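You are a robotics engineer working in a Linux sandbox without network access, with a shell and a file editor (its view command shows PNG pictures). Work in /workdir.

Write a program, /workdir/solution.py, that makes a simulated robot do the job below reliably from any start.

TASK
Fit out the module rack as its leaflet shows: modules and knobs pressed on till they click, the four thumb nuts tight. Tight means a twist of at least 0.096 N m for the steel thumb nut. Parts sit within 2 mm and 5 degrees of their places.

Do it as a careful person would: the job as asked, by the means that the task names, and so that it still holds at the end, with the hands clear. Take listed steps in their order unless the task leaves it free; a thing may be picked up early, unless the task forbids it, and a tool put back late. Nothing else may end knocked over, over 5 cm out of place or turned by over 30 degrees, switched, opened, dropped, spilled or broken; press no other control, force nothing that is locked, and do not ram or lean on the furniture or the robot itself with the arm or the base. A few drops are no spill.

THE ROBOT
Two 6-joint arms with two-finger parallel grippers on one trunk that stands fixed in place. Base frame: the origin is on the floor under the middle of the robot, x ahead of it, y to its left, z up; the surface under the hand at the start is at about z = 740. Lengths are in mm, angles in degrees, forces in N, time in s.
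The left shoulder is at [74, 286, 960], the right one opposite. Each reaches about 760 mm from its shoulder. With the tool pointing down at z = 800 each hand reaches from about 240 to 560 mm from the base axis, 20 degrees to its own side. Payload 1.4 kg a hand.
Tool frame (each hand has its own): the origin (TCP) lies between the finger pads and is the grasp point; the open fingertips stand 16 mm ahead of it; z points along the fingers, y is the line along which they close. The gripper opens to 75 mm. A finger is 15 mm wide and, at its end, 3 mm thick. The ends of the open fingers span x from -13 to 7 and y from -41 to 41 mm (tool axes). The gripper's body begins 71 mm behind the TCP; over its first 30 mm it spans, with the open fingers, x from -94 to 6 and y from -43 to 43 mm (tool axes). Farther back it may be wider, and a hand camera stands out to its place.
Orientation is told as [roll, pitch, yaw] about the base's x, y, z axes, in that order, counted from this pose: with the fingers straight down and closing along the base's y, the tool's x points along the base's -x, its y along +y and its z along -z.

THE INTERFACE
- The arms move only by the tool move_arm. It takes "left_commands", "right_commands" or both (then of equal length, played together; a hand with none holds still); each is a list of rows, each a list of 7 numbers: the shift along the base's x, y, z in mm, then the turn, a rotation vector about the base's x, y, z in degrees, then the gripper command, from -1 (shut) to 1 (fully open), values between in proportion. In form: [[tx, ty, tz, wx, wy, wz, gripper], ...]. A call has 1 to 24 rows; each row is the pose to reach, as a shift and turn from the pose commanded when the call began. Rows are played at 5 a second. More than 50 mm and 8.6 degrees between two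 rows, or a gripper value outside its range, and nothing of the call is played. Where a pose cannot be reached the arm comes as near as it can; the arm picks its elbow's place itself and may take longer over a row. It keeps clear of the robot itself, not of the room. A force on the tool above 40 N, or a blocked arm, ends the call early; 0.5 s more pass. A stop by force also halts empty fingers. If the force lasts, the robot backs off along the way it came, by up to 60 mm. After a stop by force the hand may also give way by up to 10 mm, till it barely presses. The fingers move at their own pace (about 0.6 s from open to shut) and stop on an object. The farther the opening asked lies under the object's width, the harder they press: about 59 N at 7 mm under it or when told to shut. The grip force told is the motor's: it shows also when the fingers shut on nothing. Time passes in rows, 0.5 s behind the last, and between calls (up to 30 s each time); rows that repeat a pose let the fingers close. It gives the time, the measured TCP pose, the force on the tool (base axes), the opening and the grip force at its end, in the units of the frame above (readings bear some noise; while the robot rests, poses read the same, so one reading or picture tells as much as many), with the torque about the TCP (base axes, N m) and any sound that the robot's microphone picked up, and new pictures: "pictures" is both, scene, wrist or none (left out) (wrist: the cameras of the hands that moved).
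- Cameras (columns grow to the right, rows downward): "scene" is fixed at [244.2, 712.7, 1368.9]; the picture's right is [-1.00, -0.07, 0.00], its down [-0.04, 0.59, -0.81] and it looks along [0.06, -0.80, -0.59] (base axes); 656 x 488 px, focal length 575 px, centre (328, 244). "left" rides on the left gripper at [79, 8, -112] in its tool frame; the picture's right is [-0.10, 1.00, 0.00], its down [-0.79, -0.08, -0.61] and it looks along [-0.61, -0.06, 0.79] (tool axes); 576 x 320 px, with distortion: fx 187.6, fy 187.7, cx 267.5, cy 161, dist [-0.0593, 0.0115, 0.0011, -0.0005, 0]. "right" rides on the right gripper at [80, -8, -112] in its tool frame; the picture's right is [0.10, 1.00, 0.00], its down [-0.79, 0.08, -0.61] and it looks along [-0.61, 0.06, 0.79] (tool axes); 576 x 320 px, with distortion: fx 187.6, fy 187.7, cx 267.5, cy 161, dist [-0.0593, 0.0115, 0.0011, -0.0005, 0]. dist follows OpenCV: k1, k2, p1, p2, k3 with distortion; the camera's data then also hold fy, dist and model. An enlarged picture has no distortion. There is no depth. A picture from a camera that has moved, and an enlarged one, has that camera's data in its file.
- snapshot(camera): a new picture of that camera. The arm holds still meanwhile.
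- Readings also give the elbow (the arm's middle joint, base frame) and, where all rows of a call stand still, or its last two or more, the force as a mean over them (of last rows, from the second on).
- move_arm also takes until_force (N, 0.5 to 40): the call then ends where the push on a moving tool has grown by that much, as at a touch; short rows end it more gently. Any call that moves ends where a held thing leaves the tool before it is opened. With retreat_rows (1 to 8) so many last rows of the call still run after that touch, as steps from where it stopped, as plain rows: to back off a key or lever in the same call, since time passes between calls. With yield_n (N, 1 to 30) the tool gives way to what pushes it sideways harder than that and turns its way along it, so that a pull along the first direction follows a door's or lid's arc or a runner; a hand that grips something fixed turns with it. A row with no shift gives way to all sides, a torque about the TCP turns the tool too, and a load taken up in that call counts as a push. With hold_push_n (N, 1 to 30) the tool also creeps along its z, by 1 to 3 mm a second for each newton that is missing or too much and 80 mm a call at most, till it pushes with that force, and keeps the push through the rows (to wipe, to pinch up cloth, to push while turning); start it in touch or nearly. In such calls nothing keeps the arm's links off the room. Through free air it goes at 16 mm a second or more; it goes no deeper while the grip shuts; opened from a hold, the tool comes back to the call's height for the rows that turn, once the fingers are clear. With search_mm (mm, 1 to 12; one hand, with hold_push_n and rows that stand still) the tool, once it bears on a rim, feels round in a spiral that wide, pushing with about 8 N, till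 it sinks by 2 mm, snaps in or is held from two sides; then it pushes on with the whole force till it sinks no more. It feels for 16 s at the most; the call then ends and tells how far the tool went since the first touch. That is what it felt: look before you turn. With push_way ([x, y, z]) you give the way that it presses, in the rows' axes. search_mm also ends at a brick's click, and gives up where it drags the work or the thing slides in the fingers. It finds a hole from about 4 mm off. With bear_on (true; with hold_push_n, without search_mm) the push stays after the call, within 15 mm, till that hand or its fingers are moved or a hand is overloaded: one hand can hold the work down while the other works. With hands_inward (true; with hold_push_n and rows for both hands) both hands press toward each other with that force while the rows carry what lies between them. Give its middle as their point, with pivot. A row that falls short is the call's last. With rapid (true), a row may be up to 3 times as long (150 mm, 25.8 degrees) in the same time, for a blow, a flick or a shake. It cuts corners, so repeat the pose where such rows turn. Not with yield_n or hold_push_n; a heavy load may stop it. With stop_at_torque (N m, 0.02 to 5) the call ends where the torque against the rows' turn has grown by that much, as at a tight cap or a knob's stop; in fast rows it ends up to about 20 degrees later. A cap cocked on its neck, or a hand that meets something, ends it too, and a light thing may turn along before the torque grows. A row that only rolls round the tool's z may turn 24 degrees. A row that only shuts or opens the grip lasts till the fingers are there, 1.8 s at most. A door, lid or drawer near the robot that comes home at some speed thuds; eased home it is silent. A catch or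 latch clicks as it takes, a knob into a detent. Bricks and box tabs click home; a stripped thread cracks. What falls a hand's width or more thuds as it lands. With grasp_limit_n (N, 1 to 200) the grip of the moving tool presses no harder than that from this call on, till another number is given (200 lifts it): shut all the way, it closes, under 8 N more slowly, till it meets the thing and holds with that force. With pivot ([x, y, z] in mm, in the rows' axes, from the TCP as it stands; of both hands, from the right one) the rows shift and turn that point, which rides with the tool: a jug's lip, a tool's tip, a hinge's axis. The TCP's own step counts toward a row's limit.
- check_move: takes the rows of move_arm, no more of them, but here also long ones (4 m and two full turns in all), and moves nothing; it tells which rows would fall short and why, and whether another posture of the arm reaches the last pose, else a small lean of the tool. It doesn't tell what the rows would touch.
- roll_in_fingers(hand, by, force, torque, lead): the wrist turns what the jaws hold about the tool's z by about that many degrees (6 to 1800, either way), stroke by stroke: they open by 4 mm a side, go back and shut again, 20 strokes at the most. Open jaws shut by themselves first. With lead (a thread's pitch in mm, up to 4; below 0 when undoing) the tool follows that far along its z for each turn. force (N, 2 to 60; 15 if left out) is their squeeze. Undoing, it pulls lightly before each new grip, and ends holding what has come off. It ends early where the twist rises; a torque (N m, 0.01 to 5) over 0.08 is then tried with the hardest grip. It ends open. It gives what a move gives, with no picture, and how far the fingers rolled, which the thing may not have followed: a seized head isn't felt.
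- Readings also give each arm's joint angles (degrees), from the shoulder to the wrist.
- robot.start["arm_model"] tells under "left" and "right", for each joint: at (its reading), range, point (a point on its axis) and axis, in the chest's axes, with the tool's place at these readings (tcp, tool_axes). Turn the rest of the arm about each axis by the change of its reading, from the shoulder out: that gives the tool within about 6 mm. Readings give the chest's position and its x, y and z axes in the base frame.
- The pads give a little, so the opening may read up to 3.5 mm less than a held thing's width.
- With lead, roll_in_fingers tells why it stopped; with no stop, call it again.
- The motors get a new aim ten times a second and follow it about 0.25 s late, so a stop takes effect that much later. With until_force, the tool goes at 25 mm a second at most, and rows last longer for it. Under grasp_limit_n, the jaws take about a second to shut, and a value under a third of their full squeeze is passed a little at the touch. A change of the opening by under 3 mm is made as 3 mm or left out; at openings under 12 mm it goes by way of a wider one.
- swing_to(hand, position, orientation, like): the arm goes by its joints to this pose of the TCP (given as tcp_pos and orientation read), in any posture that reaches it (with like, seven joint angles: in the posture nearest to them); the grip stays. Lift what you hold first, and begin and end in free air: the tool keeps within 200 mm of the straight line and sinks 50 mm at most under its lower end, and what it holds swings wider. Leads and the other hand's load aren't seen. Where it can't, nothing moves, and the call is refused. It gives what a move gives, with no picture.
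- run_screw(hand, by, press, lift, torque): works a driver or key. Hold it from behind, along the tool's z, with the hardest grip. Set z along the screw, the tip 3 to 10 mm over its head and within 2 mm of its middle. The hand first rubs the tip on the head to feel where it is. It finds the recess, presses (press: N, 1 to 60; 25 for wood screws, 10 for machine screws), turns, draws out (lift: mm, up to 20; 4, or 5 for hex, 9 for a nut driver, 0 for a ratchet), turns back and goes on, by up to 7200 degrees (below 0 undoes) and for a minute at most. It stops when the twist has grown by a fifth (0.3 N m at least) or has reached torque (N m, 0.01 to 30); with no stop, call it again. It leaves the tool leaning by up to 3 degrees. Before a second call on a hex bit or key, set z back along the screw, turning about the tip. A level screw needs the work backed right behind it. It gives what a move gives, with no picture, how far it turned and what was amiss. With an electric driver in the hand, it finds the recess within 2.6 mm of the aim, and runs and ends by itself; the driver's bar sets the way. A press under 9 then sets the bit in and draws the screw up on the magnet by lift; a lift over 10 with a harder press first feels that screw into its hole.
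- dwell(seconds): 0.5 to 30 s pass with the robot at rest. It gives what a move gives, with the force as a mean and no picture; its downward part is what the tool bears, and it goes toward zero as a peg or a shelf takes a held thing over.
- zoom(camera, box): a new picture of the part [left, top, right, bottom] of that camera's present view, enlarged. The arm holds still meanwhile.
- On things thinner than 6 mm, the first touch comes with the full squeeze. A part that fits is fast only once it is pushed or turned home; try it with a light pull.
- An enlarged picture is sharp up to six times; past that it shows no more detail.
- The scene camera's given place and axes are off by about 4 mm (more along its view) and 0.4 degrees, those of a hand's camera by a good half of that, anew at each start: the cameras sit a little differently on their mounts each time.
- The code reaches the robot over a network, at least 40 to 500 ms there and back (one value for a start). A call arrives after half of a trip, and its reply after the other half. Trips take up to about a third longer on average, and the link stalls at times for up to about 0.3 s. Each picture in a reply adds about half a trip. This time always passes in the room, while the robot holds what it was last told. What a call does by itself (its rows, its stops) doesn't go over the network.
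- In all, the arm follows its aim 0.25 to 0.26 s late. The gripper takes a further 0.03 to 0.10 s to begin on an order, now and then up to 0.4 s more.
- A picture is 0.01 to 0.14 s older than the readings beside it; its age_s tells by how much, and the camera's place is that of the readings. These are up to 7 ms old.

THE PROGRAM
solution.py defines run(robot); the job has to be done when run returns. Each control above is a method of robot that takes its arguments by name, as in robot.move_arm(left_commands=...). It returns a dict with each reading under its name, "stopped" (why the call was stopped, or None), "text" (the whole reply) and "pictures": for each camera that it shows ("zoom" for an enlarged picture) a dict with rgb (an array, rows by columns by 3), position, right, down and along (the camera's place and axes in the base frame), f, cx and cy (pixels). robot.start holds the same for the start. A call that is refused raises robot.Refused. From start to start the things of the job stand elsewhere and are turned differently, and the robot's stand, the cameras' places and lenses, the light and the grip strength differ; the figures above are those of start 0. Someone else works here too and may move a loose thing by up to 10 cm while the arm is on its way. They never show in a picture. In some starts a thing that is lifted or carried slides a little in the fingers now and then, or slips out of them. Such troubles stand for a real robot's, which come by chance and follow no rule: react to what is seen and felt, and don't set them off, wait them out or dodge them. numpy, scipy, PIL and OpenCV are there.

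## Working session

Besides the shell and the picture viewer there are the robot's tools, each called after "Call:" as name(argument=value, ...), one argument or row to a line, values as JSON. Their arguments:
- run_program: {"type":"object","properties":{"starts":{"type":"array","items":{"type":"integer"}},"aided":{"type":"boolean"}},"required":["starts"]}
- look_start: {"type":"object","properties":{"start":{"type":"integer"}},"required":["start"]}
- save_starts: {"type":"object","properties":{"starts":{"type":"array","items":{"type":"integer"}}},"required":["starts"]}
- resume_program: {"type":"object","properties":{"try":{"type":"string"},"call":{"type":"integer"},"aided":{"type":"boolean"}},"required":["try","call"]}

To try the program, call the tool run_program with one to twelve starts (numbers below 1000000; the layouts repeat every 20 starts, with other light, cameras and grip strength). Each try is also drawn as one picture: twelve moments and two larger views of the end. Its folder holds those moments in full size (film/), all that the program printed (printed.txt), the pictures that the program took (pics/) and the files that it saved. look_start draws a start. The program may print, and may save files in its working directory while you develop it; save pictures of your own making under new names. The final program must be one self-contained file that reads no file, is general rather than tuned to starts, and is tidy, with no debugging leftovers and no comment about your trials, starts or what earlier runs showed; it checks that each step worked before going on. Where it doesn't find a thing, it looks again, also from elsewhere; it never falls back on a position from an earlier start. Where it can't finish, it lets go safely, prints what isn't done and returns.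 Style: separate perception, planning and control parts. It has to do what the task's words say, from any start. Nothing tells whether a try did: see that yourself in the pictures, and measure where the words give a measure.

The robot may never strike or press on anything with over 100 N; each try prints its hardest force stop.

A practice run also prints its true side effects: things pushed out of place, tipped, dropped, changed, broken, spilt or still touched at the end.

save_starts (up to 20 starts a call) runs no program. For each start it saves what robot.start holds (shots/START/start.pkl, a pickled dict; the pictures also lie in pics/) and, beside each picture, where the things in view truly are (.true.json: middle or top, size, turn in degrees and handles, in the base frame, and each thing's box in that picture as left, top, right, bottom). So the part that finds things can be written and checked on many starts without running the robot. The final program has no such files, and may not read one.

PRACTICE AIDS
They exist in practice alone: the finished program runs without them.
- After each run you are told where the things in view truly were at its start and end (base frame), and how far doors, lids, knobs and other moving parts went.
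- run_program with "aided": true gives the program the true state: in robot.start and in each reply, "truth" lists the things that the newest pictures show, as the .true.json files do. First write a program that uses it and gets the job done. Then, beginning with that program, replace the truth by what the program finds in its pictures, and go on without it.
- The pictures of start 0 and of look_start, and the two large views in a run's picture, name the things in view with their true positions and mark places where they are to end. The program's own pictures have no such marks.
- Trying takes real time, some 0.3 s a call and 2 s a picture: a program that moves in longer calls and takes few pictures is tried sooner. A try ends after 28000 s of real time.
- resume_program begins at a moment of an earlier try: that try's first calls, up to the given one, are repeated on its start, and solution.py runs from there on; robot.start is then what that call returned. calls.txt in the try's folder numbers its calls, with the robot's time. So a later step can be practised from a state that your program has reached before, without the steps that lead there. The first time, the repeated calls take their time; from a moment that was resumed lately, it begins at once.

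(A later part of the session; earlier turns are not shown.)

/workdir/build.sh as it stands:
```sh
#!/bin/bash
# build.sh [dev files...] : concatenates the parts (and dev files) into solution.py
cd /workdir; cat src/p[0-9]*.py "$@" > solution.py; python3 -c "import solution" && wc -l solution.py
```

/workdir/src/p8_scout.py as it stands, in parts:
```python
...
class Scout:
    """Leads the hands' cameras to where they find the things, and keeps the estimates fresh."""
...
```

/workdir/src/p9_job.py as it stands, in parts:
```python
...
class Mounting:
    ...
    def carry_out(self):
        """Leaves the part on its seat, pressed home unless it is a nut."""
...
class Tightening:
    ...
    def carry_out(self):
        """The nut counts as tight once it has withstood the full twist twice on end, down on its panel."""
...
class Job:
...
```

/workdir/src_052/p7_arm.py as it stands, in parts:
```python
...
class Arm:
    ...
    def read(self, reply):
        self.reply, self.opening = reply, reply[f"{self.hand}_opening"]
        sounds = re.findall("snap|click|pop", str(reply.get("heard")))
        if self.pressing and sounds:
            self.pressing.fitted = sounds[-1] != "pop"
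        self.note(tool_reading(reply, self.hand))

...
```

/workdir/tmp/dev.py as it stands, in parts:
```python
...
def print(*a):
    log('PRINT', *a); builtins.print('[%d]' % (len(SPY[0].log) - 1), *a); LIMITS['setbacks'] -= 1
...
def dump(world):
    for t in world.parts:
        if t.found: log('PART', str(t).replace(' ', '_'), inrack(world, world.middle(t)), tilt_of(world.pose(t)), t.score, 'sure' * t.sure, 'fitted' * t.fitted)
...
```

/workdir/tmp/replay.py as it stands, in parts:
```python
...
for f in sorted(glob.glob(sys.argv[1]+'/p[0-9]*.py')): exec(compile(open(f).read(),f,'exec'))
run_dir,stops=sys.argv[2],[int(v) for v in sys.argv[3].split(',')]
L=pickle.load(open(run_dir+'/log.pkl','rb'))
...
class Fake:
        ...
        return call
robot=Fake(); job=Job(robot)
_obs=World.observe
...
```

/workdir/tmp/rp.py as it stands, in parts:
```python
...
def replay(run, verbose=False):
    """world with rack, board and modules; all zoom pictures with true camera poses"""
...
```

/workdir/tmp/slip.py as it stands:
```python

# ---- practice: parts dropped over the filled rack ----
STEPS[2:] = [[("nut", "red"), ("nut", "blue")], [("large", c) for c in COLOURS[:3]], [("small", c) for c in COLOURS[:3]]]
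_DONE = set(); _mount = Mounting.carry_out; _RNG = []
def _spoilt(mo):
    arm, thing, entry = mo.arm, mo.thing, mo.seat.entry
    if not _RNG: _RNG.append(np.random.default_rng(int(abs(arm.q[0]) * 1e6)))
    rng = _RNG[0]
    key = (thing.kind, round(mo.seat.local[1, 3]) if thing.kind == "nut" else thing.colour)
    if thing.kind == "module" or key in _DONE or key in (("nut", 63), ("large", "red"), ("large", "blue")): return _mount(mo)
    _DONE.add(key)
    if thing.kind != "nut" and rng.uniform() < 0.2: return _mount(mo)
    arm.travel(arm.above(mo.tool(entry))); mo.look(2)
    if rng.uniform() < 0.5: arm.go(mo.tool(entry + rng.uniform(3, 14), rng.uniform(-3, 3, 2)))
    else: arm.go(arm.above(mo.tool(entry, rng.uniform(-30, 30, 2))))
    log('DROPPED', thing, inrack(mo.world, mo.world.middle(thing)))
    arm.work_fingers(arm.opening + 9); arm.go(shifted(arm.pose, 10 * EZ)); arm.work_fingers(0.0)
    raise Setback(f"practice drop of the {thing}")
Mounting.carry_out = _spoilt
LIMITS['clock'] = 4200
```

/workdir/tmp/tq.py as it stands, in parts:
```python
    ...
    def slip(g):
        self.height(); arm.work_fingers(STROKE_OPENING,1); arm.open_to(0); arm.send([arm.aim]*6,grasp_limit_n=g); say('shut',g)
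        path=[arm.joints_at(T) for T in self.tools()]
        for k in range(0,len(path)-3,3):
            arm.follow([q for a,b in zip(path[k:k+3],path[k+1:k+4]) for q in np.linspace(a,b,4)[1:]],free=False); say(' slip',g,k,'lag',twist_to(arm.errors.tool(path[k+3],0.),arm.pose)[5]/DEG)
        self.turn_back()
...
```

Call:
run_program(
  starts=[524,521,522,523,525,529,530,528],
)

```text
start 524: the program ran to its end; ended at 2435 s after 1083 calls; force stops 0; side effects: none; picture: runs/053_start524/film.png
truly, at the start (base frame, mm): red module middle [571.0, -225.0, 786.0], turned -90.0 degrees; large red knob middle [445.0, -172.0, 758.0], turned 114.0 degrees; small red knob middle [430.0, -34.0, 758.0], turned 125.0 degrees; steel thumb nut middle [394.0, 180.0, 756.0], turned -87.0 degrees; blue module middle [571.0, 190.0, 786.0], turned -90.0 degrees; large blue knob middle [384.0, 82.0, 758.0], turned -121.0 degrees; small blue knob middle [320.0, -240.0, 748.0], turned 91.0 degrees; steel thumb nut middle [387.0, 27.0, 756.0], turned 92.0 degrees; yellow module middle [571.0, -150.0, 786.0], turned -90.0 degrees; large yellow knob middle [440.0, 122.0, 758.0], turned 11.0 degrees; small yellow knob middle [453.0, 45.0, 758.0], turned -110.0 degrees; steel thumb nut middle [647.0, -104.0, 756.0], turned -43.0 degrees; green module middle [518.0, 259.0, 770.0], turned 104.0 degrees; large green knob middle [326.0, -129.0, 753.0], turned 72.0 degrees; small green knob middle [339.0, 139.0, 758.0], turned 25.0 degrees; steel thumb nut middle [588.0, -105.0, 756.0], turned 31.0 degrees
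truly, at the end (base frame, mm): red module middle [561.0, 83.0, 799.0], turned -89.0 degrees; large red knob middle [535.0, 83.0, 826.0], turned -178.0 degrees; small red knob middle [607.0, 83.0, 826.0], turned 95.0 degrees; steel thumb nut middle [501.0, 83.0, 822.0], turned -86.0 degrees; blue module middle [561.0, 41.0, 799.0], turned -90.0 degrees; large blue knob middle [535.0, 41.0, 826.0], turned -18.0 degrees; small blue knob middle [607.0, 41.0, 826.0], turned 40.0 degrees; steel thumb nut middle [392.0, -1.0, 760.0], turned 31.0 degrees; yellow module middle [561.0, -1.0, 799.0], turned -90.0 degrees; large yellow knob middle [535.0, -1.0, 826.0], turned -45.0 degrees; small yellow knob middle [607.0, -1.0, 826.0], turned 16.0 degrees; steel thumb nut middle [501.0, 41.0, 822.0], turned -28.0 degrees; green module middle [561.0, -43.0, 799.0], turned -90.0 degrees; large green knob middle [325.0, -128.0, 753.0], turned 77.0 degrees; steel thumb nut middle [588.0, -105.0, 756.0], turned 31.0 degrees; tape tray middle [404.0, 475.0, 765.0], turned -90.0 degrees
[187] Setback: something keeps the fingers from the green module.
[364] Setback: practice drop of the thumb nut.
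[580] Setback: practice drop of the yellow large knob.
[640] Setback: practice drop of the red small knob.
[712] Setback: practice drop of the blue small knob.
[843] Setback: practice drop of the yellow small knob.
[1083] The rack is fitted out.

start 521: the program ran to its end; ended at 3749 s after 1268 calls; force stops 0; side effects: none; picture: runs/053_start521/film.png
truly, at the start (base frame, mm): red module middle [471.0, -225.0, 786.0], turned -90.0 degrees; large red knob middle [356.0, -131.0, 758.0], turned 89.0 degrees; small red knob middle [311.0, -109.0, 758.0], turned 4.0 degrees; steel thumb nut middle [261.0, -27.0, 756.0], turned 92.0 degrees; blue module middle [471.0, 190.0, 786.0], turned -90.0 degrees; large blue knob middle [283.0, 202.0, 758.0], turned -172.0 degrees; small blue knob middle [342.0, -205.0, 758.0], turned 13.0 degrees; steel thumb nut middle [420.0, 143.0, 756.0], turned -105.0 degrees; yellow module middle [471.0, -150.0, 786.0], turned -90.0 degrees; large yellow knob middle [308.0, -17.0, 758.0], turned 152.0 degrees; small yellow knob middle [419.0, -102.0, 758.0], turned -37.0 degrees; steel thumb nut middle [358.0, -25.0, 756.0], turned -121.0 degrees; green module middle [471.0, 265.0, 786.0], turned -90.0 degrees; large green knob middle [224.0, -140.0, 753.0], turned -50.0 degrees; small green knob middle [388.0, 335.0, 758.0], turned 6.0 degrees; steel thumb nut middle [324.0, -168.0, 756.0], turned -155.0 degrees
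truly, at the end (base frame, mm): red module middle [461.0, 83.0, 799.0], turned -90.0 degrees; large red knob middle [435.0, 83.0, 826.0], turned 167.0 degrees; small red knob middle [507.0, 83.0, 826.0], turned 45.0 degrees; steel thumb nut middle [401.0, 41.0, 822.0], turned 78.0 degrees; blue module middle [461.0, 41.0, 799.0], turned -90.0 degrees; large blue knob middle [435.0, 41.0, 826.0], turned 118.0 degrees; small blue knob middle [510.0, 47.0, 833.0], turned -12.0 degrees; steel thumb nut middle [401.0, 83.0, 822.0], turned -111.0 degrees; yellow module middle [461.0, -1.0, 799.0], turned -90.0 degrees; large yellow knob middle [435.0, -1.0, 826.0], turned -120.0 degrees; small yellow knob middle [419.0, -102.0, 758.0], turned -37.0 degrees; steel thumb nut middle [281.0, 35.0, 756.0], turned 149.0 degrees; green module middle [461.0, -43.0, 799.0], turned -90.0 degrees; large green knob middle [224.0, -140.0, 753.0], turned -49.0 degrees; small green knob middle [388.0, 335.0, 758.0], turned 6.0 degrees; steel thumb nut middle [324.0, -168.0, 756.0], turned -155.0 degrees
[332] Setback: practice drop of the thumb nut.
[527] Setback: practice drop of the yellow large knob.
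[581] Setback: practice drop of the red small knob.
[639] Setback: practice drop of the blue small knob.
[725] Setback: the blue small knob is not to be seen.
[781] Setback: the blue small knob is not to be seen.
[833] Setback: the blue small knob is not to be seen.
[888] Setback: the blue small knob is not to be seen.
[947] Setback: the blue small knob is not to be seen.
[1003] Setback: the blue small knob is not to be seen.
[1058] Setback: the blue small knob is not to be seen.
[1116] Setback: the blue small knob is not to be seen.
[1169] Setback: the blue small knob is not to be seen.
[1217] Setback: the blue small knob is not to be seen.
[1268] Setback: the blue small knob is not to be seen.
ABORT

start 522: the program ran to its end; ended at 4056 s after 2021 calls; force stops 0; side effects: none; picture: runs/053_start522/film.png
truly, at the start (base frame, mm): red module middle [471.0, -125.0, 786.0], turned -90.0 degrees; large red knob middle [310.0, 217.0, 758.0], turned 82.0 degrees; small red knob middle [557.0, 147.0, 758.0], turned 48.0 degrees; steel thumb nut middle [303.0, -19.0, 756.0], turned -49.0 degrees; blue module middle [471.0, 290.0, 786.0], turned -90.0 degrees; large blue knob middle [357.0, 244.0, 758.0], turned -153.0 degrees; steel thumb nut middle [346.0, 288.0, 756.0], turned 71.0 degrees; yellow module middle [461.0, -35.0, 770.0], turned 87.0 degrees; large yellow knob middle [293.0, 265.0, 758.0], turned -148.0 degrees; small yellow knob middle [256.0, -31.0, 758.0], turned 145.0 degrees; steel thumb nut middle [577.0, 17.0, 749.0], turned -90.0 degrees; green module middle [432.0, 410.0, 770.0], turned -64.0 degrees; large green knob middle [358.0, -133.0, 758.0], turned -127.0 degrees; small green knob middle [555.0, 351.0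, 758.0], turned -46.0 degrees; steel thumb nut middle [316.0, 123.0, 756.0], turned 97.0 degrees; module rack middle [461.0, 120.0, 787.0], turned -90.0 degrees
truly, at the end (base frame, mm): red module middle [463.0, 182.0, 799.0], turned -90.0 degrees; large red knob middle [437.0, 182.0, 826.0], turned 94.0 degrees; small red knob middle [509.0, 182.0, 826.0], turned 170.0 degrees; steel thumb nut middle [411.0, 163.0, 825.0], turned -34.0 degrees; blue module middle [463.0, 140.0, 799.0], turned -90.0 degrees; large blue knob middle [437.0, 140.0, 826.0], turned 120.0 degrees; small blue knob middle [509.0, 140.0, 826.0], turned 89.0 degrees; steel thumb nut middle [403.0, 182.0, 822.0], turned -144.0 degrees; yellow module middle [463.0, 98.0, 799.0], turned -90.0 degrees; large yellow knob middle [437.0, 98.0, 826.0], turned -88.0 degrees; small yellow knob middle [521.0, 102.0, 824.0], turned -42.0 degrees; steel thumb nut middle [335.0, 121.0, 756.0], turned 144.0 degrees; green module middle [463.0, 56.0, 799.0], turned -90.0 degrees; large green knob middle [359.0, -134.0, 758.0], turned -127.0 degrees; small green knob middle [556.0, 350.0, 758.0], turned -46.0 degrees; steel thumb nut middle [403.0, 140.0, 822.0], turned -153.0 degrees
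[344] Setback: practice drop of the thumb nut.
[492] Setback: the thumb nut does not find its seat.
[604] Setback: the thumb nut does not find its seat.
[774] Setback: the thumb nut does not find its seat.
[936] Setback: the thumb nut does not find its seat.
[1084] Setback: the thumb nut does not find its seat.
[1104] Setback: the thumb nut is not as it was last seen.
[1116] Setback: the fingers did not close on the thumb nut as planned.
[1300] Setback: the thumb nut does not find its seat.
[1437] Setback: the thumb nut does not find its seat.
[1532] Setback: the fingers did not close on the thumb nut as planned.
[1681] Setback: practice drop of the yellow large knob.
[1785] Setback: practice drop of the red small knob.
[1945] Setback: practice drop of the yellow small knob.
[2021] Setback: the yellow small knob is not to be seen.
ABORT

start 523: the program ran to its end; ended at 3097 s after 1698 calls; force stops 0; side effects: rack nut is still touched; picture: runs/053_start523/film.png
truly, at the start (base frame, mm): red module middle [473.0, -200.0, 770.0], turned -91.0 degrees; large red knob middle [303.0, 123.0, 758.0], turned -69.0 degrees; small red knob middle [231.0, 204.0, 758.0], turned -97.0 degrees; steel thumb nut middle [513.0, 160.0, 756.0], turned 35.0 degrees; blue module middle [421.0, 240.0, 786.0], turned -90.0 degrees; large blue knob middle [236.0, 270.0, 758.0], turned 90.0 degrees; small blue knob middle [205.0, -115.0, 758.0], turned 167.0 degrees; steel thumb nut middle [306.0, -112.0, 756.0], turned -105.0 degrees; yellow module middle [421.0, -100.0, 786.0], turned -90.0 degrees; large yellow knob middle [418.0, 196.0, 758.0], turned -93.0 degrees; small yellow knob middle [265.0, 219.0, 758.0], turned 148.0 degrees; steel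 thumb nut middle [209.0, 1.0, 756.0], turned -99.0 degrees; green module middle [304.0, 323.0, 770.0], turned 5.0 degrees; large green knob middle [279.0, -215.0, 758.0], turned 99.0 degrees; small green knob middle [459.0, 355.0, 758.0], turned -52.0 degrees; steel thumb nut middle [314.0, 77.0, 756.0], turned -78.0 degrees
truly, at the end (base frame, mm): red module middle [412.0, 131.0, 799.0], turned -90.0 degrees; large red knob middle [304.0, 122.0, 758.0], turned -69.0 degrees; small red knob middle [232.0, 203.0, 758.0], turned -97.0 degrees; steel thumb nut middle [352.0, 131.0, 822.0], turned 118.0 degrees; blue module middle [412.0, 89.0, 799.0], turned -90.0 degrees; large blue knob middle [237.0, 269.0, 758.0], turned 90.0 degrees; small blue knob middle [206.0, -116.0, 758.0], turned 166.0 degrees; steel thumb nut middle [350.0, 91.0, 847.0], turned 89.0 degrees; yellow module middle [413.0, 47.0, 799.0], turned -90.0 degrees; large yellow knob middle [419.0, 195.0, 758.0], turned -93.0 degrees; small yellow knob middle [266.0, 218.0, 758.0], turned 147.0 degrees; steel thumb nut middle [296.0, -3.0, 756.0], turned 173.0 degrees; green module middle [413.0, 5.0, 799.0], turned -90.0 degrees; large green knob middle [280.0, -216.0, 758.0], turned 98.0 degrees; small green knob middle [460.0, 354.0, 758.0], turned -53.0 degrees; steel thumb nut middle [352.0, 89.0, 827.0], turned 60.0 degrees
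[383] Setback: practice drop of the thumb nut.
[481] Setback: the thumb nut does not find its seat.
[542] Setback: the thumb nut has shifted in the fingers.
[706] Setback: the thumb nut does not find its seat.
[801] Setback: the thumb nut has shifted in the fingers.
[891] Setback: the thumb nut has shifted in the fingers.
[948] Setback: the thumb nut has shifted in the fingers.
[1119] Setback: the thumb nut does not find its seat.
[1185] Setback: the thumb nut has shifted in the fingers.
[1262] Setback: the thumb nut has shifted in the fingers.
[1295] Setback: the thumb nut has shifted in the fingers.
[1374] Setback: the thumb nut has shifted in the fingers.
[1426] Setback: the thumb nut has shifted in the fingers.
[1493] Setback: the thumb nut has shifted in the fingers.
[1698] Setback: the thumb nut does not find its seat.
ABORT

start 525: the program ran to its end; ended at 1698 s after 696 calls; force stops 0; side effects: none; picture: runs/053_start525/film.png
truly, at the start (base frame, mm): red module middle [521.0, -225.0, 786.0], turned -90.0 degrees; large red knob middle [404.0, 86.0, 758.0], turned -73.0 degrees; small red knob middle [442.0, 141.0, 758.0], turned 112.0 degrees; steel thumb nut middle [318.0, 150.0, 756.0], turned 23.0 degrees; blue module middle [521.0, 190.0, 786.0], turned -90.0 degrees; large blue knob middle [400.0, 195.0, 758.0], turned -71.0 degrees; small blue knob middle [388.0, -251.0, 758.0], turned -154.0 degrees; steel thumb nut middle [332.0, 19.0, 756.0], turned -167.0 degrees; yellow module middle [521.0, -150.0, 786.0], turned -90.0 degrees; large yellow knob middle [314.0, -27.0, 758.0], turned 30.0 degrees; small yellow knob middle [382.0, -29.0, 758.0], turned 97.0 degrees; steel thumb nut middle [384.0, -77.0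, 756.0], turned -105.0 degrees; green module middle [419.0, 276.0, 770.0], turned 98.0 degrees; large green knob middle [321.0, -231.0, 758.0], turned 33.0 degrees; small green knob middle [461.0, 339.0, 758.0], turned -49.0 degrees; steel thumb nut middle [404.0, 16.0, 756.0], turned 42.0 degrees
truly, at the end (base frame, mm): red module middle [511.0, 83.0, 799.0], turned -90.0 degrees; large red knob middle [485.0, 83.0, 826.0], turned -62.0 degrees; small red knob middle [557.0, 83.0, 826.0], turned 180.0 degrees; steel thumb nut middle [451.0, 83.0, 822.0], turned -54.0 degrees; blue module middle [511.0, 41.0, 799.0], turned -90.0 degrees; large blue knob middle [485.0, 41.0, 826.0], turned 45.0 degrees; small blue knob middle [557.0, 41.0, 826.0], turned 31.0 degrees; steel thumb nut middle [451.0, 41.0, 822.0], turned -144.0 degrees; yellow module middle [511.0, -1.0, 799.0], turned -90.0 degrees; large yellow knob middle [485.0, -1.0, 826.0], turned 27.0 degrees; small yellow knob middle [557.0, -1.0, 826.0], turned 152.0 degrees; steel thumb nut middle [384.0, -77.0, 756.0], turned -105.0 degrees; green module middle [511.0, -43.0, 799.0], turned -90.0 degrees; large green knob middle [321.0, -231.0, 758.0], turned 33.0 degrees; small green knob middle [461.0, 339.0, 758.0], turned -50.0 degrees; steel thumb nut middle [404.0, 16.0, 756.0], turned 42.0 degrees
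[353] Setback: practice drop of the thumb nut.
[577] Setback: practice drop of the blue small knob.
[644] Setback: practice drop of the yellow small knob.
[696] The rack is fitted out.

start 529: the program ran to its end; ended at 1882 s after 832 calls; force stops 0; side effects: none; picture: runs/053_start529/film.png
truly, at the start (base frame, mm): red module middle [521.0, -225.0, 786.0], turned -90.0 degrees; large red knob middle [382.0, -78.0, 758.0], turned -25.0 degrees; small red knob middle [373.0, 94.0, 758.0], turned -135.0 degrees; steel thumb nut middle [329.0, 172.0, 756.0], turned 126.0 degrees; blue module middle [521.0, 190.0, 786.0], turned -90.0 degrees; large blue knob middle [336.0, 220.0, 758.0], turned 90.0 degrees; small blue knob middle [414.0, -259.0, 758.0], turned 17.0 degrees; steel thumb nut middle [314.0, 17.0, 756.0], turned -87.0 degrees; yellow module middle [521.0, -150.0, 786.0], turned -90.0 degrees; large yellow knob middle [332.0, -144.0, 758.0], turned 168.0 degrees; small yellow knob middle [375.0, 29.0, 758.0], turned -37.0 degrees; steel thumb nut middle [405.0, -163.0, 756.0], turned -41.0 degrees; green module middle [545.0, 291.0, 770.0], turned -178.0 degrees; large green knob middle [615.0, -197.0, 758.0], turned -173.0 degrees; small green knob middle [284.0, 349.0, 748.0], turned -93.0 degrees; steel thumb nut middle [419.0, -128.0, 756.0], turned -91.0 degrees
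truly, at the end (base frame, mm): red module middle [511.0, 83.0, 799.0], turned -90.0 degrees; large red knob middle [485.0, 83.0, 826.0], turned 3.0 degrees; small red knob middle [557.0, 83.0, 826.0], turned 75.0 degrees; steel thumb nut middle [422.0, 149.0, 756.0], turned 96.0 degrees; blue module middle [511.0, 41.0, 799.0], turned -90.0 degrees; large blue knob middle [485.0, 41.0, 826.0], turned 132.0 degrees; small blue knob middle [557.0, 41.0, 826.0], turned 175.0 degrees; steel thumb nut middle [451.0, 83.0, 822.0], turned 35.0 degrees; yellow module middle [511.0, -1.0, 799.0], turned -90.0 degrees; large yellow knob middle [485.0, -1.0, 826.0], turned -177.0 degrees; small yellow knob middle [557.0, -1.0, 826.0], turned -125.0 degrees; steel thumb nut middle [405.0, -163.0, 756.0], turned -41.0 degrees; green module middle [511.0, -43.0, 799.0], turned -90.0 degrees; large green knob middle [615.0, -197.0, 758.0], turned -173.0 degrees; small green knob middle [284.0, 349.0, 748.0], turned -93.0 degrees; steel thumb nut middle [451.0, 41.0, 822.0], turned 24.0 degrees
[230] Setback: the thumb nut is not as it was last seen.
[349] Setback: practice drop of the thumb nut.
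[533] Setback: practice drop of the yellow large knob.
[618] Setback: practice drop of the red small knob.
[724] Setback: practice drop of the blue small knob.
[795] Setback: practice drop of the yellow small knob.
[832] The rack is fitted out.

start 530: the program ran to its end; ended at 3612 s after 1405 calls; force stops 0; side effects: none; picture: runs/053_start530/film.png
truly, at the start (base frame, mm): red module middle [571.0, -275.0, 786.0], turned -90.0 degrees; large red knob middle [375.0, 129.0, 758.0], turned -85.0 degrees; small red knob middle [454.0, 151.0, 758.0], turned 30.0 degrees; steel thumb nut middle [389.0, 81.0, 756.0], turned -147.0 degrees; blue module middle [571.0, 140.0, 786.0], turned -90.0 degrees; large blue knob middle [461.0, 106.0, 758.0], turned -139.0 degrees; small blue knob middle [310.0, -63.0, 748.0], turned 90.0 degrees; steel thumb nut middle [427.0, -29.0, 756.0], turned -102.0 degrees; yellow module middle [571.0, -200.0, 786.0], turned -90.0 degrees; large yellow knob middle [427.0, 18.0, 758.0], turned 66.0 degrees; small yellow knob middle [437.0, -74.0, 758.0], turned -120.0 degrees; steel thumb nut middle [520.0, 94.0, 756.0], turned -164.0 degrees; green module middle [502.0, 236.0, 770.0], turned 92.0 degrees; large green knob middle [311.0, -279.0, 751.0], turned -85.0 degrees; small green knob middle [356.0, 286.0, 758.0], turned -115.0 degrees; steel thumb nut middle [448.0, -188.0, 756.0], turned 78.0 degrees
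truly, at the end (base frame, mm): red module middle [561.0, 33.0, 799.0], turned -90.0 degrees; large red knob middle [535.0, 33.0, 826.0], turned -27.0 degrees; small red knob middle [607.0, 33.0, 826.0], turned -102.0 degrees; steel thumb nut middle [361.0, -168.0, 760.0], turned 7.0 degrees; blue module middle [561.0, -9.0, 799.0], turned -90.0 degrees; large blue knob middle [535.0, -9.0, 826.0], turned -152.0 degrees; small blue knob middle [607.0, -9.0, 826.0], turned -15.0 degrees; steel thumb nut middle [501.0, -9.0, 822.0], turned -164.0 degrees; yellow module middle [561.0, -51.0, 799.0], turned -90.0 degrees; large yellow knob middle [535.0, -51.0, 826.0], turned 124.0 degrees; small yellow knob middle [606.0, -55.0, 833.0], turned -115.0 degrees; steel thumb nut middle [501.0, 33.0, 822.0], turned -73.0 degrees; green module middle [561.0, -93.0, 799.0], turned -90.0 degrees; large green knob middle [311.0, -279.0, 751.0], turned -85.0 degrees; small green knob middle [356.0, 286.0, 758.0], turned -115.0 degrees; steel thumb nut middle [448.0, -188.0, 756.0], turned 78.0 degrees
[379] Setback: practice drop of the thumb nut.
[597] Setback: practice drop of the yellow large knob.
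[639] Setback: the red small knob is not as it was last seen.
[665] Setback: practice drop of the red small knob.
[771] Setback: practice drop of the yellow small knob.
[864] Setback: the yellow small knob is not to be seen.
[920] Setback: the yellow small knob is not to be seen.
[972] Setback: the yellow small knob is not to be seen.
[1029] Setback: the yellow small knob is not to be seen.
[1092] Setback: the yellow small knob is not to be seen.
[1156] Setback: the yellow small knob is not to be seen.
[1214] Setback: the yellow small knob is not to be seen.
[1276] Setback: the yellow small knob is not to be seen.
[1344] Setback: the yellow small knob is not to be seen.
[1405] Setback: the yellow small knob is not to be seen.
ABORT

start 528: the program ran to its end; ended at 2300 s after 903 calls; force stops 0; side effects: none; picture: runs/053_start528/film.png
truly, at the start (base frame, mm): red module middle [471.0, -125.0, 786.0], turned -90.0 degrees; large red knob middle [272.0, 99.0, 758.0], turned 11.0 degrees; small red knob middle [261.0, 217.0, 758.0], turned 54.0 degrees; steel thumb nut middle [341.0, 310.0, 756.0], turned 29.0 degrees; blue module middle [471.0, 290.0, 786.0], turned -90.0 degrees; large blue knob middle [279.0, 53.0, 758.0], turned -139.0 degrees; small blue knob middle [245.0, -27.0, 758.0], turned 87.0 degrees; steel thumb nut middle [407.0, 247.0, 756.0], turned 85.0 degrees; yellow module middle [390.0, -53.0, 770.0], turned -92.0 degrees; large yellow knob middle [325.0, 204.0, 758.0], turned 79.0 degrees; small yellow knob middle [273.0, 138.0, 758.0], turned -39.0 degrees; steel thumb nut middle [311.0, 108.0, 756.0], turned 8.0 degrees; green module middle [400.0, 373.0, 770.0], turned -83.0 degrees; large green knob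 middle [459.0, -173.0, 758.0], turned 20.0 degrees; small green knob middle [429.0, 448.0, 748.0], turned -167.0 degrees; steel thumb nut middle [524.0, -45.0, 756.0], turned -138.0 degrees
truly, at the end (base frame, mm): red module middle [461.0, 183.0, 799.0], turned -90.0 degrees; large red knob middle [435.0, 183.0, 826.0], turned 60.0 degrees; small red knob middle [507.0, 184.0, 826.0], turned 56.0 degrees; steel thumb nut middle [401.0, 183.0, 822.0], turned 51.0 degrees; blue module middle [461.0, 141.0, 799.0], turned -90.0 degrees; large blue knob middle [435.0, 141.0, 826.0], turned -26.0 degrees; small blue knob middle [507.0, 141.0, 826.0], turned 74.0 degrees; steel thumb nut middle [351.0, 102.0, 756.0], turned 134.0 degrees; yellow module middle [461.0, 99.0, 799.0], turned -90.0 degrees; large yellow knob middle [435.0, 99.0, 826.0], turned 115.0 degrees; small yellow knob middle [507.0, 99.0, 826.0], turned -123.0 degrees; steel thumb nut middle [401.0, 141.0, 822.0], turned 124.0 degrees; green module middle [461.0, 57.0, 799.0], turned -90.0 degrees; large green knob middle [459.0, -173.0, 758.0], turned 20.0 degrees; small green knob middle [429.0, 448.0, 748.0], turned -167.0 degrees; steel thumb nut middle [524.0, -45.0, 756.0], turned -138.0 degrees
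[368] Setback: practice drop of the thumb nut.
[566] Setback: practice drop of the yellow large knob.
[615] Setback: practice drop of the red small knob.
[735] Setback: practice drop of the blue small knob.
[813] Setback: practice drop of the yellow small knob.
[903] The rack is fitted out.
```

```bash
cd /workdir; cp -r src src_053; ./build.sh; export OPENBLAS_NUM_THREADS=1
python3 - <<'E'
s=open('tmp/replay.py').read()
s=s[:s.index('robot=Fake()')].replace("run_dir,stops=sys.argv[2],[int(v) for v in sys.argv[3].split(',')]","run_dir,last=sys.argv[2],int(sys.argv[3])").replace("s.i+=1;","s.i+=1\n            if s.i>last: raise Stop\n           ")
s+='''
LIMITS={}; log=lambda *a: None; inrack=lambda *a: None
exec(open('tmp/slip.py').read())
robot=Fake(); job=Job(robot)
_sp,_vo,PICS=Scout.search_panels,Scout.view_of,[]
def vo(s,*a):
    p=_vo(s,*a); PICS.append((robot.i,p)); return p
def sp(s,thing):
    PICS.clear(); i=robot.i; _sp(s,thing)
    pickle.dump((s.world,s.world.things.index(thing),list(PICS)),open(f'tmp/sp_{run_dir[-3:]}_{i}.pkl','wb')); print('saved',i,thing,thing.found,len(PICS),flush=True)
Scout.search_panels,Scout.view_of=sp,vo
try: job.carry_out()
except Stop: pass
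'''
open('tmp/replay2.py','w').write(s)
E
(python3 tmp/replay2.py src_053 runs/053_start523 430; python3 tmp/replay2.py src_053 runs/053_start530 830; python3 tmp/replay2.py src_053 runs/053_start529 830 ) > tmp/r1.txt 2>&1 &
(python3 tmp/replay2.py src_053 runs/053_start521 690; python3 tmp/replay2.py src_053 runs/053_start522 2000 ) > tmp/r2.txt 2>&1 &
for s in 521 522 523 524 525 528 529 530; do echo == $s; grep "DROPPED\|PANELS" runs/053_start$s/trace.txt | cut -c1-90 | head -11; done
```

```text
3126 solution.py
== 521
[329] DROPPED thumb nut [-57.2  19.3  84.5]
[336]  PANELS thumb nut [-49.  16.  75.] cpu 2.64
[524] DROPPED yellow large knob [-47.  -37.7  96.8]
[534]  PANELS yellow large knob [-48. -37.  74.] cpu 2.50
[578] DROPPED red small knob [47.7 65.  92.3]
[636] DROPPED blue small knob [49.  23.9 92.1]
[672]  PANELS blue small knob False cpu 13.19
[725]  PANELS blue small knob False cpu 8.54
[781]  PANELS blue small knob False cpu 12.87
[833]  PANELS blue small knob False cpu 12.53
[888]  PANELS blue small knob False cpu 13.06
== 522
[341] DROPPED thumb nut [-60.1  20.5  90.7]
[371]  PANELS thumb nut False cpu 14.33
[1678] DROPPED yellow large knob [-25.7 -18.4  94.9]
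[1685]  PANELS yellow large knob [-15. -14.  76.] cpu 1.52
[1782] DROPPED red small knob [ 50.4  59.9 102.5]
[1810]  PANELS red small knob False cpu 10.71
[1942] DROPPED yellow small knob [ 48.  -19.8 101.1]
[1973]  PANELS yellow small knob False cpu 9.03
[2021]  PANELS yellow small knob False cpu 8.87
== 523
[380] DROPPED thumb nut [-60.5  22.1  85.9]
[387]  PANELS thumb nut [-60.  23.  72.] cpu 2.38
== 524
[361] DROPPED thumb nut [-56.1  19.9  85.3]
[368]  PANELS thumb nut [-49.  15.  75.] cpu 2.59
[577] DROPPED yellow large knob [-15.3 -36.3 109. ]
[587]  PANELS yellow large knob [-16. -37.  74.] cpu 2.46
[637] DROPPED red small knob [ 36.1  36.3 102.4]
[644]  PANELS red small knob [36. 35. 74.] cpu 2.25
[709] DROPPED blue small knob [ 55.6   1.  100.9]
[719]  PANELS blue small knob [59. 18. 73.] cpu 2.55
[760]  PANELS blue small knob [60. 17. 73.] cpu 2.31
[840] DROPPED yellow small knob [ 47.5 -22.8  96.6]
[847]  PANELS yellow small knob [ 59. -23.  73.] cpu 2.36
== 525
[350] DROPPED thumb nut [-56.9   3.6  95.2]
[357]  PANELS thumb nut [-59.   3.  72.] cpu 2.59
[574] DROPPED blue small knob [ 46.1  21.8 101.3]
[581]  PANELS blue small knob [37. 30. 73.] cpu 2.56
[641] DROPPED yellow small knob [ 45.  -17.4  97.1]
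[648]  PANELS yellow small knob [ 32. -13.  73.] cpu 2.41
== 528
[365] DROPPED thumb nut [-60.1  22.3  86.9]
[394]  PANELS thumb nut False cpu 14.17
[563] DROPPED yellow large knob [ -8.  -13.3 109.4]
[571]  PANELS yellow large knob [ -9. -14.  74.] cpu 2.55
[612] DROPPED red small knob [46.3 65.3 96.7]
[640]  PANELS red small knob False cpu 13.14
[732] DROPPED blue small knob [ 41.9   7.5 101.9]
[740]  PANELS blue small knob [38. -7. 73.] cpu 1.46
[810] DROPPED yellow small knob [ 39.9 -21.6  99.6]
[817]  PANELS yellow small knob [ 33. -20.  73.] cpu 2.41
== 529
[346] DROPPED thumb nut [-35.8  41.6  97.8]
[353]  PANELS thumb nut [-36.  42.  72.] cpu 2.48
[530] DROPPED yellow large knob [-52.  -32.   96.6]
[537]  PANELS yellow large knob [-54. -31.  75.] cpu 2.32
[615] DROPPED red small knob [ 47.7  61.1 100.7]
[622]  PANELS red small knob [54. 52. 73.] cpu 2.04
[721] DROPPED blue small knob [ 19.   37.2 108.8]
[731]  PANELS blue small knob [19. 37. 74.] cpu 2.15
[792] DROPPED yellow small knob [ 36.3 -10.7  95.8]
[799]  PANELS yellow small knob [ 35. -10.  74.] cpu 2.33
== 530
[376] DROPPED thumb nut [-59.2  19.2  95. ]
[383]  PANELS thumb nut [-51.  -6.  72.] cpu 2.56
[594] DROPPED yellow large knob [-11.9  -7.7 110.4]
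[601]  PANELS yellow large knob [-13.  -7.  74.] cpu 2.44
[662] DROPPED red small knob [ 24.7  76.5 108.1]
[672]  PANELS red small knob [25. 77. 74.] cpu 2.08
[768] DROPPED yellow small knob [ 45.6 -23.   91.7]
[801]  PANELS yellow small knob False cpu 13.89
[864]  PANELS yellow small knob False cpu 8.58
[920]  PANELS yellow small knob False cpu 12.63
[972]  PANELS yellow small knob False cpu 13.05
```

```bash
cd /workdir; cat tmp/r1.txt | tail -30; echo; cat tmp/r2.txt | tail -30; ls tmp/sp_* 2>/dev/null; pgrep -af replay2; wc -l src/*.py
```

```text
   185 src/p0_geom.py
   209 src/p1_shape.py
   219 src/p2_view.py
   302 src/p3_world.py
   328 src/p4_find.py
   203 src/p5_terrain.py
   483 src/p6_plan.py
   225 src/p7_arm.py
   365 src/p8_scout.py
   607 src/p9_job.py
  3126 total
```

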